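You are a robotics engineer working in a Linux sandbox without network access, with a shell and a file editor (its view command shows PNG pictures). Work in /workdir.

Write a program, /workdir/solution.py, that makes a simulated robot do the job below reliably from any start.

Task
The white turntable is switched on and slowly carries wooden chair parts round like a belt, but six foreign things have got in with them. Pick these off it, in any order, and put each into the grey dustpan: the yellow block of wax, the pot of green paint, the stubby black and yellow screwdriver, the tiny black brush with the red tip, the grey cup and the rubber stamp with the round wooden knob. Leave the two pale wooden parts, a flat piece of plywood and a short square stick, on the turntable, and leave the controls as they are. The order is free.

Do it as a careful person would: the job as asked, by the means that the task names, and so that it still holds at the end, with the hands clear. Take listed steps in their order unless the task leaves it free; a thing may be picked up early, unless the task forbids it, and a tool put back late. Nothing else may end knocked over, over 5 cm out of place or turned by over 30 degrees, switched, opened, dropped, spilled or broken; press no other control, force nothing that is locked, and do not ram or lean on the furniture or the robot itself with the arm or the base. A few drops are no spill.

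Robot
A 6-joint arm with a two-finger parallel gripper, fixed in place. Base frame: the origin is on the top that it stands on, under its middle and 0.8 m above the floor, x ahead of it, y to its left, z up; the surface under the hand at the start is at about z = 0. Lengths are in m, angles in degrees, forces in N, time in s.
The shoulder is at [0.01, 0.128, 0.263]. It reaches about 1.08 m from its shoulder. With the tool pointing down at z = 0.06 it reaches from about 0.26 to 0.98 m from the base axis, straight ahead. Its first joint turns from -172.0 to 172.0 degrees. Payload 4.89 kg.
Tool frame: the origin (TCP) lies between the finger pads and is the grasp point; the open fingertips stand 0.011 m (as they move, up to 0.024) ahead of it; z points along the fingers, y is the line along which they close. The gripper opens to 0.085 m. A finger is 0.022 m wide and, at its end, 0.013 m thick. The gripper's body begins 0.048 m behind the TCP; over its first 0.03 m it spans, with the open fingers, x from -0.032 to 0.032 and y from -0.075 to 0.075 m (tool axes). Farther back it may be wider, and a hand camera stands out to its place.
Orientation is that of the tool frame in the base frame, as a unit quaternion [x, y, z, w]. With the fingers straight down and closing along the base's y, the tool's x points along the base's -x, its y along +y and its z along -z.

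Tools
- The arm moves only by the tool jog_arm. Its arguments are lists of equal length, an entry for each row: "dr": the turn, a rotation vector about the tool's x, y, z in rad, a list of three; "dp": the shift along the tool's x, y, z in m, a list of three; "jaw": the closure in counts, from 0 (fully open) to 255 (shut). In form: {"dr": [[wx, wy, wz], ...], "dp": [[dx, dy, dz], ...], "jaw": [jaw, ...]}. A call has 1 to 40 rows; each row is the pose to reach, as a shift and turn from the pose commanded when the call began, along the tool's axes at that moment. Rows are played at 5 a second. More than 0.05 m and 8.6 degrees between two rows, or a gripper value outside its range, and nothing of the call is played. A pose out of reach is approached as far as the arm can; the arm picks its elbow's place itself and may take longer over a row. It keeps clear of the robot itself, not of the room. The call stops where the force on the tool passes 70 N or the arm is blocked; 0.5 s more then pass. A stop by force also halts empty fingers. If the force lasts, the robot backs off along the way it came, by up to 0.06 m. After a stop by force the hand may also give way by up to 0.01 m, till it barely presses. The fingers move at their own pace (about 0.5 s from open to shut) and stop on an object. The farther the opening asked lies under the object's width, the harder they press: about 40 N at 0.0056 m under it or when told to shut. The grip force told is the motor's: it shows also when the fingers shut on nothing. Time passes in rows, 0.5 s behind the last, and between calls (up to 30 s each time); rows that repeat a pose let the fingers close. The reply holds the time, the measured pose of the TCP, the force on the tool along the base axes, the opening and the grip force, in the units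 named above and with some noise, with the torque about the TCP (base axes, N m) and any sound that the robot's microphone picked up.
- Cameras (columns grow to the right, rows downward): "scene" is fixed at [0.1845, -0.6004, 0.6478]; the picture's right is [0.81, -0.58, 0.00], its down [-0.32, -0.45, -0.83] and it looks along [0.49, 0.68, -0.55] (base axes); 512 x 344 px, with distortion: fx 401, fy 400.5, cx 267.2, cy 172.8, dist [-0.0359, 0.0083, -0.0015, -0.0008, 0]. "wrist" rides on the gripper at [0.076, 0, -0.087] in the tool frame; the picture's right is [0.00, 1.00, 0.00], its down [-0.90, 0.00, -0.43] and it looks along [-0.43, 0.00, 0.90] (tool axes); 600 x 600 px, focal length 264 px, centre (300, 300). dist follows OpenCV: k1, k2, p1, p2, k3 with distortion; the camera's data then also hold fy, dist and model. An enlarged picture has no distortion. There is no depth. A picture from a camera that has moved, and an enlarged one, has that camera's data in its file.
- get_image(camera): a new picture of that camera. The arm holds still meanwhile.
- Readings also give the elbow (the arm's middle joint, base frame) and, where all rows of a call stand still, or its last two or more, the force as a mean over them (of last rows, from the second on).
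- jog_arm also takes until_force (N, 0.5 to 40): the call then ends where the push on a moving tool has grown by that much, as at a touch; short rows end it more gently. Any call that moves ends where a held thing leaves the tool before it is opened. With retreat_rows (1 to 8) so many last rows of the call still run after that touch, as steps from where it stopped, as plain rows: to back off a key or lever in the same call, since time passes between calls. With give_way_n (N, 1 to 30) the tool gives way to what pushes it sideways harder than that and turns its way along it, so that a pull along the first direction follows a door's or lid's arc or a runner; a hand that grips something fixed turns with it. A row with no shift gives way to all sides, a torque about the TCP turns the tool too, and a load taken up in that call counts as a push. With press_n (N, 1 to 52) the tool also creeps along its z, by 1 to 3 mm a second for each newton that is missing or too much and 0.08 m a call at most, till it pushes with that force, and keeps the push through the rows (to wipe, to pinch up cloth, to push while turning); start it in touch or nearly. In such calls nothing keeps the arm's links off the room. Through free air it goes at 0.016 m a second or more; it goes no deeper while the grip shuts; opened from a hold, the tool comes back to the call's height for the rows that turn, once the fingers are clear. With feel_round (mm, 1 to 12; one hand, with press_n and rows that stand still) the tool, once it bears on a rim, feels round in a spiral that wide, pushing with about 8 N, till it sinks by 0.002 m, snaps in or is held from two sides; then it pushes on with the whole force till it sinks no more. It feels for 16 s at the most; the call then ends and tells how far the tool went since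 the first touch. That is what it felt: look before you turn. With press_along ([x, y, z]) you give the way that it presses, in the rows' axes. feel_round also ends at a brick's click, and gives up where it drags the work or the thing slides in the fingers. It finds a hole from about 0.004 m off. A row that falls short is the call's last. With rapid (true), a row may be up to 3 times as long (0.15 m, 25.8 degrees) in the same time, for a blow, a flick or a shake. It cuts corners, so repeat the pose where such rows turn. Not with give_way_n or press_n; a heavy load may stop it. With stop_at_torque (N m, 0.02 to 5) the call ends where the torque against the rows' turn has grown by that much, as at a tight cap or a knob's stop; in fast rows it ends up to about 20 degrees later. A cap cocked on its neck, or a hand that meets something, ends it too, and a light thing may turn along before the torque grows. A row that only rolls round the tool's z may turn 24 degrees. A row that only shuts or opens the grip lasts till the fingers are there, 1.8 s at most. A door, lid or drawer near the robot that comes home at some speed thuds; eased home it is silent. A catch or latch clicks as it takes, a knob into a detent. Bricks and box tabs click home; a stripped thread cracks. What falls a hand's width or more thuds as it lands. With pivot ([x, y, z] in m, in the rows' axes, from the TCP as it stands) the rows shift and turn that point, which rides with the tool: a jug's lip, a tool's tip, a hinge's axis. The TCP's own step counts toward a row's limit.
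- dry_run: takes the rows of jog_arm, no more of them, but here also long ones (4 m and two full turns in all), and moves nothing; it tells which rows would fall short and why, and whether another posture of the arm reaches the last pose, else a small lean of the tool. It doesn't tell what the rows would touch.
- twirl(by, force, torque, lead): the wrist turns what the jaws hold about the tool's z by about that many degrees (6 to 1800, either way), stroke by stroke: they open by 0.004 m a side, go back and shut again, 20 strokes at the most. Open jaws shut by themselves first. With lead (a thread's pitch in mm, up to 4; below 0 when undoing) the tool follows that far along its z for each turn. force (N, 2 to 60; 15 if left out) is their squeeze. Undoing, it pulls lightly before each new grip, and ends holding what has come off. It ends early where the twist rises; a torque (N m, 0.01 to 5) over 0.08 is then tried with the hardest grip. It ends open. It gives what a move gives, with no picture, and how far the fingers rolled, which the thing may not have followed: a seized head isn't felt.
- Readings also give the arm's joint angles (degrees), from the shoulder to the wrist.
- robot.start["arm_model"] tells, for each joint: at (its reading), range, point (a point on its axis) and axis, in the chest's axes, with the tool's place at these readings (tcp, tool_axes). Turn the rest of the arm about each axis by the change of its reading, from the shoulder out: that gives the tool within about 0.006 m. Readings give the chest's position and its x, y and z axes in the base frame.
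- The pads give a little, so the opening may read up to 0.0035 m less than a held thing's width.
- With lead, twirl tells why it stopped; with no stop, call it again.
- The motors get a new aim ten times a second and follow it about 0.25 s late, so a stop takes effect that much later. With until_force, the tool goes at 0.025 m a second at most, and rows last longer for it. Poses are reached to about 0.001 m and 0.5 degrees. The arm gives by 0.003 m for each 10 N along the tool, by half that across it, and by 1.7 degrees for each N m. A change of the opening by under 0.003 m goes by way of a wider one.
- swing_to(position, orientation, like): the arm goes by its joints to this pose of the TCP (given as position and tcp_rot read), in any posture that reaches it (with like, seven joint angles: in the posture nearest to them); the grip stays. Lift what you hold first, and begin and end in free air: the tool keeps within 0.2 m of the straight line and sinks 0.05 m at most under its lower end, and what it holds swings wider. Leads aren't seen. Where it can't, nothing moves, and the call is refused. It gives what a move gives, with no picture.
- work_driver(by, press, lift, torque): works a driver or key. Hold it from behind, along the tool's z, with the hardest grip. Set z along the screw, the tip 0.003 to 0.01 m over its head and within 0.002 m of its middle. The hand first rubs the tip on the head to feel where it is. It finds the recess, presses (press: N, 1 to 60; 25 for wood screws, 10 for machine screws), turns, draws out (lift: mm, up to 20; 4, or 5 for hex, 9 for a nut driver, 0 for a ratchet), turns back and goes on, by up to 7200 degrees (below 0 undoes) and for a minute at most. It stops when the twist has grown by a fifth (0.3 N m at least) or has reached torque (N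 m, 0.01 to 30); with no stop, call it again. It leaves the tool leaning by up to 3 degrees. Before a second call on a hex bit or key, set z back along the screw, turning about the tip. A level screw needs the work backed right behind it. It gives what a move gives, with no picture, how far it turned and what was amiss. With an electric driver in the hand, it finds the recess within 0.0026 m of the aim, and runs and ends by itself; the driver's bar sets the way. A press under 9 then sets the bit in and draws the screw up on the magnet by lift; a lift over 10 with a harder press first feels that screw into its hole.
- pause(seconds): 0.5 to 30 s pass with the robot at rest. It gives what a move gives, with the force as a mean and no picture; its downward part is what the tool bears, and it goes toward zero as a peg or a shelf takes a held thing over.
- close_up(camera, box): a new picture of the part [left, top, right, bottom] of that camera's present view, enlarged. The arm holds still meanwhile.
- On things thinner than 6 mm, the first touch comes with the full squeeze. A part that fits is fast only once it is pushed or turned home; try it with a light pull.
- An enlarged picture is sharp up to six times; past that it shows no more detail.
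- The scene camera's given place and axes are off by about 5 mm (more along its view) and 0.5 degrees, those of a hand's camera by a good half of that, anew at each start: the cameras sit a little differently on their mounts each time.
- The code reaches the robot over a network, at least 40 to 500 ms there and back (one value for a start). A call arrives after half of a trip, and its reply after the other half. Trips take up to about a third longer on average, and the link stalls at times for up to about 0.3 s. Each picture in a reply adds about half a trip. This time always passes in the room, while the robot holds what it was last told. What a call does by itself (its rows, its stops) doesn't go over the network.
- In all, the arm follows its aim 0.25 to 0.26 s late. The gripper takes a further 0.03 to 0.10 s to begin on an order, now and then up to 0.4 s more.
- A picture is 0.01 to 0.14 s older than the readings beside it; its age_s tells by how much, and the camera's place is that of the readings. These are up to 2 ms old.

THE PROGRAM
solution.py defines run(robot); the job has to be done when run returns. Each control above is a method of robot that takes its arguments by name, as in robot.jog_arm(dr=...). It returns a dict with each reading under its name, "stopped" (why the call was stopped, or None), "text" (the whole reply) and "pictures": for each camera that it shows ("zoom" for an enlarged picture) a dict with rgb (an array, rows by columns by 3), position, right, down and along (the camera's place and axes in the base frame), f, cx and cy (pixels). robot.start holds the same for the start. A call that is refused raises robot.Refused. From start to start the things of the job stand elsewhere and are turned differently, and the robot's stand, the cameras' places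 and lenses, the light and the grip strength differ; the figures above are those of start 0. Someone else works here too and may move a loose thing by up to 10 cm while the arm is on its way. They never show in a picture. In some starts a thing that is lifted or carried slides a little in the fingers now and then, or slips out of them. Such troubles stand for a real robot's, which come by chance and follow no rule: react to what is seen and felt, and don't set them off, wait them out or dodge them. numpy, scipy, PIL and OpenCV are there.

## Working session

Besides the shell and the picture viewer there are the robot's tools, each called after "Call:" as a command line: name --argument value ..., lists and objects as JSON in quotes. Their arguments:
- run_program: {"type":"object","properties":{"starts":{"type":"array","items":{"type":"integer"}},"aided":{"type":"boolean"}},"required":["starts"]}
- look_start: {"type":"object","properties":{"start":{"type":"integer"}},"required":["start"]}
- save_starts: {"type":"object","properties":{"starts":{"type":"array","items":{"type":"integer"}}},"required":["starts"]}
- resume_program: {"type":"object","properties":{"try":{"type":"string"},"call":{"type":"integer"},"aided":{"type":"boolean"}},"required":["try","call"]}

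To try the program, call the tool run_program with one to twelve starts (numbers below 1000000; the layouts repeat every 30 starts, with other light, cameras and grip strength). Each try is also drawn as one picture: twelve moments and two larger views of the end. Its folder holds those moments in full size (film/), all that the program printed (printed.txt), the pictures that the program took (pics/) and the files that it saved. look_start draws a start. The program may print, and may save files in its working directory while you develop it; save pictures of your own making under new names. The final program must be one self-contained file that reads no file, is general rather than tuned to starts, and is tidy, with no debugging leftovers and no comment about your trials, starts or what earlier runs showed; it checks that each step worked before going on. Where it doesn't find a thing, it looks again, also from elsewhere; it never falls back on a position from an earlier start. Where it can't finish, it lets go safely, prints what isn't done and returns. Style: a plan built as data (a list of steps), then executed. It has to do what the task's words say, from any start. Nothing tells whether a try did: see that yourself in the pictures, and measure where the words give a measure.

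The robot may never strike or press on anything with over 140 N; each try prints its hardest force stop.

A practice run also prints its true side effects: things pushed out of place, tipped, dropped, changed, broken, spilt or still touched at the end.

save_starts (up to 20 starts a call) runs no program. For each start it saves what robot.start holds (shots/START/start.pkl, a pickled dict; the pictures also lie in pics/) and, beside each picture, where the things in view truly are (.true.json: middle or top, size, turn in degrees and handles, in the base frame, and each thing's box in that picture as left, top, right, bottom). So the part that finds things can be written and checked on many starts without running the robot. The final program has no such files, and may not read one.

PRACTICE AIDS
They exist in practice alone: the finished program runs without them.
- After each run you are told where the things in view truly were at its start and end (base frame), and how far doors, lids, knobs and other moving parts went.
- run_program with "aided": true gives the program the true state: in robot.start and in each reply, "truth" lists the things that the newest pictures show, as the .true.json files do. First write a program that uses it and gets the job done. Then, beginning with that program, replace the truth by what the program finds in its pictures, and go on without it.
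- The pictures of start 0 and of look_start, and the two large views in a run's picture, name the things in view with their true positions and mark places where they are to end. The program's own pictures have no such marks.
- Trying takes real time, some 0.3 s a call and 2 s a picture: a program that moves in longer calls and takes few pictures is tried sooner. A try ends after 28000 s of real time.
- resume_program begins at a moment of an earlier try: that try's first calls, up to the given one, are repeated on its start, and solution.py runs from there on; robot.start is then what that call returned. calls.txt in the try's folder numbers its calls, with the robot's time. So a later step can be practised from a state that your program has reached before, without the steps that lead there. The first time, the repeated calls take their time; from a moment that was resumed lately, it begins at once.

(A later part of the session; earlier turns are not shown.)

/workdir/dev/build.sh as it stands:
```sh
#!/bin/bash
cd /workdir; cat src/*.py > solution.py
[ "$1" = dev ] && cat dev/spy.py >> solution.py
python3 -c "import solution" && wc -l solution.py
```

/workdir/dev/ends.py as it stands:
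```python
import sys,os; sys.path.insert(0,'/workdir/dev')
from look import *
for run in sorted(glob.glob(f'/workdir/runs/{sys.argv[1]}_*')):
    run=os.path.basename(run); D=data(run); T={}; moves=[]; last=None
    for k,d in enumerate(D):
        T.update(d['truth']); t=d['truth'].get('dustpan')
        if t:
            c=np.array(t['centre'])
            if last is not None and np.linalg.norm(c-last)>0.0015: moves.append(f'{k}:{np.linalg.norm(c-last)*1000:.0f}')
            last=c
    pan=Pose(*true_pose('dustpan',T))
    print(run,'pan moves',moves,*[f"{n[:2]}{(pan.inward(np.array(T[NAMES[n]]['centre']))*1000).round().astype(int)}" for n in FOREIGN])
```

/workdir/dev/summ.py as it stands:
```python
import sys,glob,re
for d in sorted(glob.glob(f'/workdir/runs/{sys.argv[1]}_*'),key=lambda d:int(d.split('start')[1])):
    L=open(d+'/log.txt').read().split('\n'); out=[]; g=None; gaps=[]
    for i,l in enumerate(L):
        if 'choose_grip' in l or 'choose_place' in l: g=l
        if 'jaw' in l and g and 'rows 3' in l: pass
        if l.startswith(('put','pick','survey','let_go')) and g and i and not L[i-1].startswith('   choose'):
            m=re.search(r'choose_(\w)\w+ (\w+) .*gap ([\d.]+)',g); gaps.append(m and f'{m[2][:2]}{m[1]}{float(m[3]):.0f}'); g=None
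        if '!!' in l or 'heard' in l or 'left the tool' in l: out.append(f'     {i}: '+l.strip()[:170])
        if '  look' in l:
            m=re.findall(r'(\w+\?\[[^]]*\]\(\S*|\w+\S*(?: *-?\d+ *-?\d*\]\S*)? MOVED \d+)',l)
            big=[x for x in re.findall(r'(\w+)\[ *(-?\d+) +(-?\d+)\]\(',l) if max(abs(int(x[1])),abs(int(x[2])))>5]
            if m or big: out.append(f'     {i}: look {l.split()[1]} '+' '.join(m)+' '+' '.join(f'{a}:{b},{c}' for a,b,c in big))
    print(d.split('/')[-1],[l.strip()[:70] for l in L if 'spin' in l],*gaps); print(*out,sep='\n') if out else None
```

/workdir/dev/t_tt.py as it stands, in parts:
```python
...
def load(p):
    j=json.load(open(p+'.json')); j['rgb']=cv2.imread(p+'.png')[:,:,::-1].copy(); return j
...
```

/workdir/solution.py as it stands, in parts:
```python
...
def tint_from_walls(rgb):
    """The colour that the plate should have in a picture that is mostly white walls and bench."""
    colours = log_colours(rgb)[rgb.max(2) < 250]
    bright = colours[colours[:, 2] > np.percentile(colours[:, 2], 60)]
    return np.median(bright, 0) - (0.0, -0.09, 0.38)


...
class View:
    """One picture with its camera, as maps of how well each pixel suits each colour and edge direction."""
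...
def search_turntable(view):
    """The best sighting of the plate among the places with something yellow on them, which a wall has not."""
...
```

Call:
run_program --starts '[253,236,103,105,106,110]' --aided true

```text
start 253: the program ran to its end; ended at 312 s after 102 calls; force stops 0; side effects: none; picture: runs/030_start253/film.png
truly, at the start (base frame, m): beeswax block middle [0.488, -0.514, 0.091], turned 163.0 degrees; dustpan middle [0.342, -0.352, 0.041], turned -95.0 degrees; pot of green paint middle [0.508, -0.602, 0.103], turned 163.0 degrees; stubby screwdriver middle [0.593, -0.629, 0.096], turned 163.0 degrees; stubby brush middle [0.651, -0.586, 0.082], turned -142.0 degrees; paint mixing cup middle [0.64, -0.48, 0.103], turned 163.0 degrees; rubber stamp middle [0.554, -0.453, 0.119], turned 163.0 degrees
truly, at the end (base frame, m): beeswax block middle [0.387, -0.437, 0.024], turned -80.0 degrees; dustpan middle [0.342, -0.352, 0.041], turned -95.0 degrees; pot of green paint middle [0.262, -0.359, 0.036], turned 128.0 degrees; stubby screwdriver middle [0.272, -0.424, 0.03], turned 131.0 degrees; stubby brush middle [0.334, -0.452, 0.016], turned 145.0 degrees; paint mixing cup middle [0.353, -0.366, 0.035], turned 130.0 degrees; rubber stamp middle [0.428, -0.371, 0.052], turned 88.0 degrees; lid of the green paint middle [0.262, -0.359, 0.057], turned 128.0 degrees; plywood offcut middle [0.562, -0.537, 0.085], turned 163.0 degrees; turntable plate middle [0.574, -0.541, 0.072], turned to -17.2 degrees (shut 0.0, open 90.0); teach arm fore link middle [0.504, -0.117, 0.09], turned to 0.0 degrees (shut 0.0, open 100.0); teach arm upper link middle [0.513, -0.092, 0.127], turned to -0.0 degrees (shut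 0.0, open 60.0); spare chair leg middle [0.592, -0.565, 0.085], turned 163.0 degrees; red wrist wire middle [0.49, -0.106, 0.048]; teach arm hand middle [0.499, -0.101, 0.038], turned to 0.0 degrees (shut 0.0, open 110.0)
truly, parts that move: turntable plate turns from 0 (shut) to 90 (open) degrees: -17.2 at the start, -17.3 to -17 on the way, -17.2 at the end; teach arm upper link turns from 0 (shut) to 60 (open) degrees: -0 at the start, -0 to -0 on the way, -0 at the end; teach arm fore link turns from 0 (shut) to 100 (open) degrees: 0 at the start, 0 to 0 on the way, 0 at the end; teach arm hand turns from 0 (shut) to 110 (open) degrees: 0 at the start, 0 to 0 on the way, 0 at the end; turntable knob turns from -135 (shut) to 135 (open) degrees: 25 at the start, 25 to 25 on the way, 25 at the end; yellow play button slides from 0 (shut) to 1 (open) mm: -0 at the start, -0 to -0 on the way, -0 at the end; teach arm swivel turns from 0 (shut) to -45 (open) degrees: -0 at the start, -0 to -0 on the way, -0 at the end

start 236: the program ran to its end; ended at 266 s after 102 calls; force stops 0; side effects: none; picture: runs/030_start236/film.png
truly, at the start (base frame, m): beeswax block middle [0.779, -0.089, 0.091], turned -152.0 degrees; dustpan middle [0.564, -0.071, 0.041], turned 68.0 degrees; pot of green paint middle [0.855, -0.137, 0.103], turned -152.0 degrees; stubby screwdriver middle [0.935, -0.095, 0.096], turned -152.0 degrees; stubby brush middle [0.938, -0.005, 0.082], turned -152.0 degrees; paint mixing cup middle [0.839, 0.017, 0.103], turned 112.0 degrees; rubber stamp middle [0.756, -0.012, 0.119], turned 15.0 degrees
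truly, at the end (base frame, m): beeswax block middle [0.636, -0.014, 0.024], turned -127.0 degrees; dustpan middle [0.564, -0.071, 0.041], turned 68.0 degrees; pot of green paint middle [0.503, -0.03, 0.036], turned -157.0 degrees; stubby screwdriver middle [0.516, 0.029, 0.029], turned -143.0 degrees; stubby brush middle [0.589, 0.02, 0.015], turned -127.0 degrees; paint mixing cup middle [0.575, -0.063, 0.035], turned 90.0 degrees; rubber stamp middle [0.641, -0.087, 0.051], turned 46.0 degrees; lid of the green paint middle [0.503, -0.03, 0.057], turned -157.0 degrees; grey elbow wire middle [0.503, 0.212, 0.146]; red elbow wire middle [0.501, 0.216, 0.147]; green elbow wire middle [0.5, 0.217, 0.142]; teach arm upper link middle [0.498, 0.227, 0.127], turned to -0.0 degrees (shut 0.0, open 60.0); teach arm fore link middle [0.51, 0.203, 0.09], turned to 0.0 degrees (shut 0.0, open 100.0); red wrist wire middle [0.492, 0.201, 0.048]; teach arm hand middle [0.495, 0.21, 0.038], turned to 0.0 degrees (shut 0.0, open 110.0); teach arm swivel middle [0.498, 0.262, 0.085], turned to -0.0 degrees (shut 0.0, open -45.0)
truly, parts that move: turntable plate turns from 0 (shut) to 90 (open) degrees: -17.2 at the start, -17.6 to -17.1 on the way, -17.2 at the end; teach arm upper link turns from 0 (shut) to 60 (open) degrees: -0 at the start, -0 to -0 on the way, -0 at the end; teach arm fore link turns from 0 (shut) to 100 (open) degrees: 0 at the start, 0 to 0 on the way, 0 at the end; teach arm swivel turns from 0 (shut) to -45 (open) degrees: -0 at the start, -0 to -0 on the way, -0 at the end; teach arm hand turns from 0 (shut) to 110 (open) degrees: 0 at the start, 0 to 0 on the way, 0 at the end; turntable knob turns from -135 (shut) to 135 (open) degrees: 25 at the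 start, 25 to 25 on the way, 25 at the end; yellow play button slides from 0 (shut) to 1 (open) mm: -0 at the start, -0 to -0 on the way, -0 at the end

start 103: the program ran to its end; ended at 313 s after 115 calls; force stops 0; side effects: none; picture: runs/030_start103/film.png
truly, at the start (base frame, m): beeswax block middle [0.488, -0.514, 0.091], turned 163.0 degrees; dustpan middle [0.342, -0.352, 0.041], turned -95.0 degrees; pot of green paint middle [0.508, -0.602, 0.103], turned 163.0 degrees; stubby screwdriver middle [0.593, -0.629, 0.096], turned 163.0 degrees; stubby brush middle [0.651, -0.586, 0.082], turned -142.0 degrees; paint mixing cup middle [0.64, -0.48, 0.103], turned 163.0 degrees; rubber stamp middle [0.554, -0.453, 0.119], turned 163.0 degrees; teach arm upper link middle [0.513, -0.092, 0.127], turned to -0.0 degrees (shut 0.0, open 60.0); teach arm fore link middle [0.504, -0.117, 0.09], turned to 0.0 degrees (shut 0.0, open 100.0); teach arm swivel middle [0.537, -0.067, 0.085], turned to -0.0 degrees (shut 0.0, open -45.0); yellow signal wire middle [0.569, -0.108, 0.068]; grey signal wire middle [0.572, -0.113, 0.064]; green signal wire middle [0.573, -0.102, 0.063]; sleeved lead middle [0.576, -0.08, 0.053]; white potentiometer lead middle [0.572, -0.07, 0.045]; yellow play button middle [0.703, -0.173, 0.039], slid to -0.0 (shut 0.0, open 0.001)
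truly, at the end (base frame, m): beeswax block middle [0.358, -0.435, 0.024], turned 85.0 degrees; dustpan middle [0.342, -0.352, 0.041], turned -95.0 degrees; pot of green paint middle [0.268, -0.358, 0.036], turned 163.0 degrees; stubby screwdriver middle [0.254, -0.418, 0.03], turned 117.0 degrees; stubby brush middle [0.304, -0.418, 0.015], turned -95.0 degrees; paint mixing cup middle [0.347, -0.364, 0.035], turned 149.0 degrees; rubber stamp middle [0.418, -0.393, 0.052], turned 111.0 degrees; lid of the green paint middle [0.268, -0.358, 0.057], turned 163.0 degrees; plywood offcut middle [0.562, -0.537, 0.085], turned 163.0 degrees; turntable plate middle [0.574, -0.541, 0.072], turned to -17.1 degrees (shut 0.0, open 90.0); teach arm fore link middle [0.504, -0.117, 0.09], turned to 0.0 degrees (shut 0.0, open 100.0); teach arm upper link middle [0.513, -0.092, 0.127], turned to -0.0 degrees (shut 0.0, open 60.0); spare chair leg middle [0.592, -0.565, 0.085], turned 163.0 degrees; red wrist wire middle [0.49, -0.106, 0.048]; teach arm hand middle [0.499, -0.101, 0.038], turned to 0.0 degrees (shut 0.0, open 110.0)
truly, parts that move: teach arm upper link turns from 0 (shut) to 60 (open) degrees: -0 at the start, -0 to -0 on the way, -0 at the end; teach arm fore link turns from 0 (shut) to 100 (open) degrees: 0 at the start, 0 to 0 on the way, 0 at the end; teach arm swivel turns from 0 (shut) to -45 (open) degrees: -0 at the start, -0 to -0 on the way, -0 at the end; yellow play button slides from 0 (shut) to 1 (open) mm: -0 at the start, -0 to -0 on the way, -0 at the end; turntable plate turns from 0 (shut) to 90 (open) degrees: -17.2 at the start, -17.3 to -16.9 on the way, -17.1 at the end; teach arm hand turns from 0 (shut) to 110 (open) degrees: 0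 at the start, 0 to 0 on the way, 0 at the end; turntable knob turns from -135 (shut) to 135 (open) degrees: 25 at the start, 25 to 25 on the way, 25 at the end
put: the stamp slipped out of the fingers
pick: the wax slipped out of the fingers

start 105: the program ran to its end; ended at 289 s after 104 calls; force stops 0; side effects: none; picture: runs/030_start105/film.png
truly, at the start (base frame, m): beeswax block middle [0.744, -0.054, 0.091], turned -152.0 degrees; dustpan middle [0.488, -0.025, 0.041], turned 140.0 degrees; pot of green paint middle [0.82, -0.102, 0.103], turned -152.0 degrees; stubby screwdriver middle [0.899, -0.06, 0.096], turned -152.0 degrees; stubby brush middle [0.898, 0.046, 0.082], turned 59.0 degrees; paint mixing cup middle [0.827, 0.078, 0.103], turned -152.0 degrees; rubber stamp middle [0.747, 0.036, 0.119], turned -152.0 degrees; teach arm upper link middle [0.463, 0.262, 0.127], turned to -0.0 degrees (shut 0.0, open 60.0); teach arm fore link middle [0.475, 0.238, 0.09], turned to 0.0 degrees (shut 0.0, open 100.0); teach arm swivel middle [0.463, 0.297, 0.085], turned to -0.0 degrees (shut 0.0, open -45.0); yellow signal wire middle [0.514, 0.291, 0.068]; grey signal wire middle [0.52, 0.289, 0.064]; green signal wire middle [0.513, 0.297, 0.063]; sleeved lead middle [0.5, 0.315, 0.053]; white potentiometer lead middle [0.489, 0.319, 0.045]; teach arm hand middle [0.46, 0.246, 0.038], turned to 0.0 degrees (shut 0.0, open 110.0)
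truly, at the end (base frame, m): beeswax block middle [0.454, 0.063, 0.024], turned 140.0 degrees; dustpan middle [0.488, -0.025, 0.041], turned 140.0 degrees; pot of green paint middle [0.436, -0.068, 0.036], turned -144.0 degrees; stubby screwdriver middle [0.382, -0.045, 0.029], turned -72.0 degrees; stubby brush middle [0.407, 0.019, 0.016], turned 21.0 degrees; paint mixing cup middle [0.485, -0.012, 0.035], turned -146.0 degrees; rubber stamp middle [0.529, 0.046, 0.052], turned 172.0 degrees; lid of the green paint middle [0.436, -0.068, 0.057], turned -144.0 degrees; red elbow wire middle [0.466, 0.251, 0.147]; green elbow wire middle [0.465, 0.252, 0.142]; teach arm upper link middle [0.463, 0.262, 0.127], turned to -0.0 degrees (shut 0.0, open 60.0); teach arm fore link middle [0.475, 0.238, 0.09], turned to 0.0 degrees (shut 0.0, open 100.0); teach arm hand middle [0.46, 0.246, 0.038], turned to 0.0 degrees (shut 0.0, open 110.0); teach arm swivel middle [0.463, 0.297, 0.085], turned to -0.0 degrees (shut 0.0, open -45.0); yellow signal wire middle [0.514, 0.291, 0.068]; grey signal wire middle [0.52, 0.289, 0.064]
truly, parts that move: teach arm upper link turns from 0 (shut) to 60 (open) degrees: -0 at the start, -0 to -0 on the way, -0 at the end; teach arm fore link turns from 0 (shut) to 100 (open) degrees: 0 at the start, 0 to 0 on the way, 0 at the end; teach arm swivel turns from 0 (shut) to -45 (open) degrees: -0 at the start, -0 to -0 on the way, -0 at the end; teach arm hand turns from 0 (shut) to 110 (open) degrees: 0 at the start, 0 to 0 on the way, 0 at the end; turntable plate turns from 0 (shut) to 90 (open) degrees: -17.2 at the start, -17.3 to -17.1 on the way, -17.2 at the end; turntable knob turns from -135 (shut) to 135 (open) degrees: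 25 at the start, 25 to 25 on the way, 25 at the end; yellow play button slides from 0 (shut) to 1 (open) mm: -0 at the start, -0 to -0 on the way, -0 at the end

start 106: the program ran to its end; ended at 352 s after 129 calls; force stops 0; side effects: none; picture: runs/030_start106/film.png
truly, at the start (base frame, m): beeswax block middle [0.779, -0.089, 0.091], turned -152.0 degrees; dustpan middle [0.548, -0.121, 0.041], turned 176.0 degrees; pot of green paint middle [0.855, -0.137, 0.103], turned -152.0 degrees; stubby screwdriver middle [0.935, -0.095, 0.096], turned -152.0 degrees; stubby brush middle [0.945, 0.01, 0.082], turned -66.0 degrees; paint mixing cup middle [0.872, 0.034, 0.103], turned 107.0 degrees; rubber stamp middle [0.752, -0.025, 0.119], turned -66.0 degrees; green elbow wire middle [0.5, 0.217, 0.142]; teach arm upper link middle [0.498, 0.227, 0.127], turned to -0.0 degrees (shut 0.0, open 60.0); teach arm swivel middle [0.498, 0.262, 0.085], turned to -0.0 degrees (shut 0.0, open -45.0); teach arm fore link middle [0.51, 0.203, 0.09], turned to 0.0 degrees (shut 0.0, open 100.0); yellow signal wire middle [0.55, 0.255, 0.068]; green signal wire middle [0.548, 0.262, 0.063]; grey signal wire middle [0.555, 0.254, 0.064]; sleeved lead middle [0.535, 0.28, 0.053]; teach arm hand middle [0.495, 0.21, 0.038], turned to 0.0 degrees (shut 0.0, open 110.0)
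truly, at the end (base frame, m): beeswax block middle [0.467, -0.067, 0.024], turned 176.0 degrees; dustpan middle [0.548, -0.122, 0.041], turned 176.0 degrees; pot of green paint middle [0.53, -0.193, 0.036], turned -156.0 degrees; stubby screwdriver middle [0.46, -0.179, 0.03], turned -65.0 degrees; stubby brush middle [0.461, -0.123, 0.016], turned -169.0 degrees; paint mixing cup middle [0.536, -0.113, 0.035], turned 64.0 degrees; rubber stamp middle [0.541, -0.032, 0.052], turned -4.0 degrees; lid of the green paint middle [0.53, -0.193, 0.057], turned -156.0 degrees; teach arm upper link middle [0.498, 0.227, 0.127], turned to -0.0 degrees (shut 0.0, open 60.0); teach arm fore link middle [0.51, 0.203, 0.09], turned to 0.0 degrees (shut 0.0, open 100.0); red wrist wire middle [0.492, 0.201, 0.048]; teach arm hand middle [0.495, 0.21, 0.038], turned to 0.0 degrees (shut 0.0, open 110.0); teach arm swivel middle [0.498, 0.262, 0.085], turned to -0.0 degrees (shut 0.0, open -45.0)
truly, parts that move: teach arm upper link turns from 0 (shut) to 60 (open) degrees: -0 at the start, -0 to -0 on the way, -0 at the end; teach arm swivel turns from 0 (shut) to -45 (open) degrees: -0 at the start, -0 to -0 on the way, -0 at the end; teach arm fore link turns from 0 (shut) to 100 (open) degrees: 0 at the start, 0 to 0 on the way, 0 at the end; teach arm hand turns from 0 (shut) to 110 (open) degrees: 0 at the start, 0 to 0 on the way, 0 at the end; turntable plate turns from 0 (shut) to 90 (open) degrees: -17.2 at the start, -17.3 to -16.8 on the way, -17 at the end; turntable knob turns from -135 (shut) to 135 (open) degrees: 25 at the start, 25 to 25 on the way, 25 at the end; yellow play button slides from 0 (shut) to 1 (open) mm: -0 at the start, -0 to -0 on the way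, -0 at the end
pick: the brush slipped out of the fingers
put: the arm did not get where it was sent (stopped in row 13: the held thing left the tool; the commanded pose is now the measured one)

start 110: the program ran to its end; ended at 287 s after 104 calls; force stops 0; side effects: none; picture: runs/030_start110/film.png
truly, at the start (base frame, m): beeswax block middle [0.744, -0.054, 0.091], turned -152.0 degrees; dustpan middle [0.529, -0.045, 0.041], turned -59.0 degrees; pot of green paint middle [0.82, -0.102, 0.103], turned -152.0 degrees; stubby screwdriver middle [0.899, -0.06, 0.096], turned -152.0 degrees; stubby brush middle [0.903, 0.051, 0.082], turned -125.0 degrees; paint mixing cup middle [0.856, 0.092, 0.103], turned 27.0 degrees; rubber stamp middle [0.771, 0.028, 0.119], turned -148.0 degrees
truly, at the end (base frame, m): beeswax block middle [0.609, -0.1, 0.024], turned -59.0 degrees; dustpan middle [0.529, -0.045, 0.041], turned -59.0 degrees; pot of green paint middle [0.478, -0.093, 0.036], turned 179.0 degrees; stubby screwdriver middle [0.523, -0.153, 0.029], turned 177.0 degrees; stubby brush middle [0.563, -0.115, 0.015], turned -59.0 degrees; paint mixing cup middle [0.541, -0.052, 0.035], turned 0.0 degrees; rubber stamp middle [0.611, -0.011, 0.051], turned 124.0 degrees; lid of the green paint middle [0.478, -0.093, 0.057], turned 179.0 degrees; plywood offcut middle [0.813, -0.018, 0.085], turned -152.0 degrees; turntable plate middle [0.823, -0.012, 0.072], turned to -16.7 degrees (shut 0.0, open 90.0); teach arm fore link middle [0.475, 0.238, 0.09], turned to 0.0 degrees (shut 0.0, open 100.0); teach arm upper link middle [0.463, 0.262, 0.127], turned to -0.0 degrees (shut 0.0, open 60.0); spare chair leg middle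 [0.854, -0.015, 0.085], turned -152.0 degrees; red wrist wire middle [0.457, 0.236, 0.048]
truly, parts that move: turntable plate turns from 0 (shut) to 90 (open) degrees: -17.3 at the start, -17.3 to -16.4 on the way, -16.7 at the end; teach arm upper link turns from 0 (shut) to 60 (open) degrees: -0 at the start, -0 to -0 on the way, -0 at the end; teach arm fore link turns from 0 (shut) to 100 (open) degrees: 0 at the start, 0 to 0 on the way, 0 at the end; teach arm hand turns from 0 (shut) to 110 (open) degrees: 0 at the start, 0 to 0 on the way, 0 at the end; turntable knob turns from -135 (shut) to 135 (open) degrees: 25 at the start, 25 to 25 on the way, 25 at the end; yellow play button slides from 0 (shut) to 1 (open) mm: -0 at the start, -0 to -0 on the way, -0 at the end; teach arm swivel turns from 0 (shut) to -45 (open) degrees: -0 at the start, -0 to -0 on the way, -0 at the end
```

```bash
cd /workdir && python3 dev/summ.py 030; python3 dev/ends.py 030; cat runs/030_*/printed.txt
```

```text
030_start103 ['spin 0.0 hub [ 0.573 -0.538  0.08 ] wall -89.0 -0.184 shift [-1.55 -1.'] stg9 stp9 cug9 cup9 pog9 pop9 scg6 scp9 wag9 wag9 wap9 brg7 brp5
     32: look 5  screwdriver:6,6 brush:5,6
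     35: call 23 t 73.1 rows 39 jaw 183 [0.4277, -0.3685, 0.1334] 0.0238 0.1 stopped in row 22: the held thing left the tool; the commanded pose is
     36: !! put Trouble('the stamp slipped out of the fingers')
     42: look 6 stamp[-1  1](0.70) MOVED 25 
     121: call 77 t 216.9 rows 4 jaw 144 [0.4892, -0.5143, 0.1461] 0.0372 0.1 stopped in row 4: the held thing left the tool; the commanded pose is
     122: !! pick Trouble('the wax slipped out of the fingers')
030_start105 ['spin 0.0 hub [ 0.823 -0.012  0.08 ] wall -45.0 -0.186 shift [-0.3  -2.'] stg9 stp9 cug9 cup9 pog9 pop9 scg9 scp9 wag9 wap9 brg7 brp9
     6: look 0 dustpan?[ 1 -3](0.84) 
     86: look 13 screwdriver[ 1 -1](0.74) MOVED 45 
030_start106 ['spin 0.0 hub [ 0.858 -0.048  0.08 ] wall -45.0 -0.184 shift [-3.5   3.'] stg9 stp9 cug9 cup9 pog9 pop9 scg9 scp8 wag9 wap9 brg7 brg7 brp3 brg7 brp3
     6: look 0 dustpan?[1 0](0.87) 
     23: look 4  plywood:6,-2
     65: look 10  stick:1,6
     86: look 13 screwdriver[1 0](0.76) MOVED 38 
     138: !! pick Trouble('the brush slipped out of the fingers')
     140: call 93 t 252.2 rows 3 jaw 255 [0.9418, 0.0108, 0.1432] 0.0 20.3 stopped in row 1: the held thing left the tool; the commanded pose is
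     159: call 105 t 286.0 rows 23 jaw 255 [0.6892, -0.0621, 0.1441] 0.0 19.4 stopped in row 13: the held thing left the tool; the commanded pose is
     160: !! put Trouble('the arm did not get where it was sent (stopped in row 13: the held thing left the tool; the commanded pose is now the measured one)')
     165: look 24 brush[1 1](0.69) MOVED 151 
     190: look 28  stamp:3,6
030_start110 ['spin 0.0 hub [ 0.822 -0.011  0.08 ] wall -45.0 -0.182 shift [1.7  0.55'] stg9 stp9 cug9 cup9 pog9 pop9 scg9 scp8 wag9 wap9 brg7 brp2
     44: look 7 cup[ 3 -1](0.69) MOVED 41 
     110: look 17  stick:6,-1
030_start236 ['spin 0.0 hub [ 0.857 -0.047  0.08 ] wall -47.0 -0.19 shift [ 0.15 -1. '] stg9 stp9 cug9 cup9 pog9 pop9 scg8 scp9 wag9 wap9 brg7 brp9
030_start253 ['spin 0.0 hub [ 0.572 -0.537  0.08 ] wall -90.0 -0.186 shift [ 1.   -3.'] stg9 stp9 cug9 cup9 pog9 pop9 scg9 scp9 wag9 wap9 brg7 brp8
     6: look 0  dustpan:-2,6
     7: look 1  dustpan:-2,6
     11: look 2  dustpan:-2,6
     40: look 6  dustpan:6,3
     149: look 22  screwdriver:0,6
030_start103 pan moves [] st[34 79 43] cu[12  6 26] po[ 12 -73  27] sc[ 73 -82  21] wa[81 23 15] br[ 69 -32   6]
030_start105 pan moves [] st[ 14 -81  43] cu[11 -8 26] po[12 66 27] sc[68 83 20] wa[ 83 -46  15] br[90 18  7]
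030_start106 pan moves [] st[ 13 -89  43] cu[13 -8 26] po[13 72 27] sc[84 63 21] wa[ 85 -49  15] br[87  7  7]
030_start110 pan moves [] st[13 88 42] cu[12  7 26] po[ 15 -68  27] sc[ 89 -61  20] wa[88 40 15] br[78 -7  6]
030_start236 pan moves [] st[ 14 -77  42] cu[12 -7 26] po[15 72 27] sc[75 82 20] wa[ 80 -45  15] br[94 11  6]
030_start253 pan moves [] st[11 87 43] cu[13 12 26] po[ 14 -79  27] sc[ 78 -63  21] wa[81 52 15] br[100   1   7]
put: the stamp slipped out of the fingers
pick: the wax slipped out of the fingers
pick: the brush slipped out of the fingers
put: the arm did not get where it was sent (stopped in row 13: the held thing left the tool; the commanded pose is now the measured one)
```

```bash
cd /workdir && dev/build.sh && python3 - <<'E'
import numpy as np, pickle, solution as S
pic=dict(pickle.load(open('shots/0/start.pkl','rb'))['pictures']['scene'])
print(S.search_turntable(S.View(pic,S.tint_from_walls(pic['rgb']))))
pic['rgb']=np.full_like(pic['rgb'],200)
print(S.search_turntable(S.View(pic,S.tint_from_walls(pic['rgb']))))
E
awk 'length>120' solution.py; grep -n "open(\|pickle\|truth\|print(" solution.py; grep -n "#" solution.py | grep -v -- "-----" | cut -c1-170; md5sum solution.py
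```

```text
1248 solution.py
Sighting(pose=Pose(at=array([ 0.85245162, -0.05792282,  0.08      ]), axes=array([[ 0.99975288,  0.02223034,  0.        ],
       [-0.02223034,  0.99975288,  0.        ],
       [ 0.        ,  0.        ,  1.        ]])), score=np.float64(0.5847405569360778), sight=np.float32(1.0))
None
1232:            print(f"{step}: {trouble}")
1248:        print(f"Not done: the {name} was not seen in the dustpan.")
22:TURNTABLE_TIERS = ((0.018, 0.126), (0.057, 0.117), (PLATE_Z, PLATE_RADIUS))  # up to this height, this radius
23:PAN_BACK, PAN_COMB, PAN_LIP, PAN_FRONT, PAN_SIDE, PAN_RIM = -43, -31, 127, 171, 119, 57  # mm, in its own axes
26:# Middle and spread of log(red / green), log(blue / green) and log(brightness), against the plate's.
258:    holds: tuple        # spots to grip, the best first
259:    roll: float         # how many degrees the line between the fingers may be off level
260:    depth: float        # how far the fingertips go down from its top, at most
261:    skim: float         # how far they stay above its foot, at least
262:    squeeze: float      # how far under its width the fingers are told to close; little for what can crack
263:    berth: tuple        # its usual place in the dustpan: toward the lip, and toward the side of the turntable
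264:    skew: float = 0     # by how many degrees the closing fingers can turn it into line
265:    stray: float = 260  # how far it may roll if it falls
523:OVERSHOOT = 0.008  # fingers that let go may spring this much wider than they are told
633:    gap: float          # the room to spare
634:    opening: float      # of the fingers, to come and go with
636:    thing: Pose = None  # as it lies once the fingers have closed
637:    slant: float = 0.0  # how far the hand comes and goes along its fingers, not straight down and up
848:BEARING = 0.0006  # the hand is told to be this much lower, so that fingertips that touch the support stay on it
856:        self.poses = {}                  # where each thing was last seen or set down, as of self.when
857:        self.seen = set()                # those that a picture has borne out since the last survey began
858:        self.lost = {"dustpan"}          # those that have yet to be found, or found again
862:        self.site = None                 # the grip or place that the hand is down at
50680426948a789f33e930bf52278f00  solution.py
numpy/_core/fromnumeric.py:3860: RuntimeWarning: Mean of empty slice.
  return _methods._mean(a, axis=axis, dtype=dtype,
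numpy/_core/_methods.py:136: RuntimeWarning: invalid value encountered in divide
  ret = um.true_divide(
```

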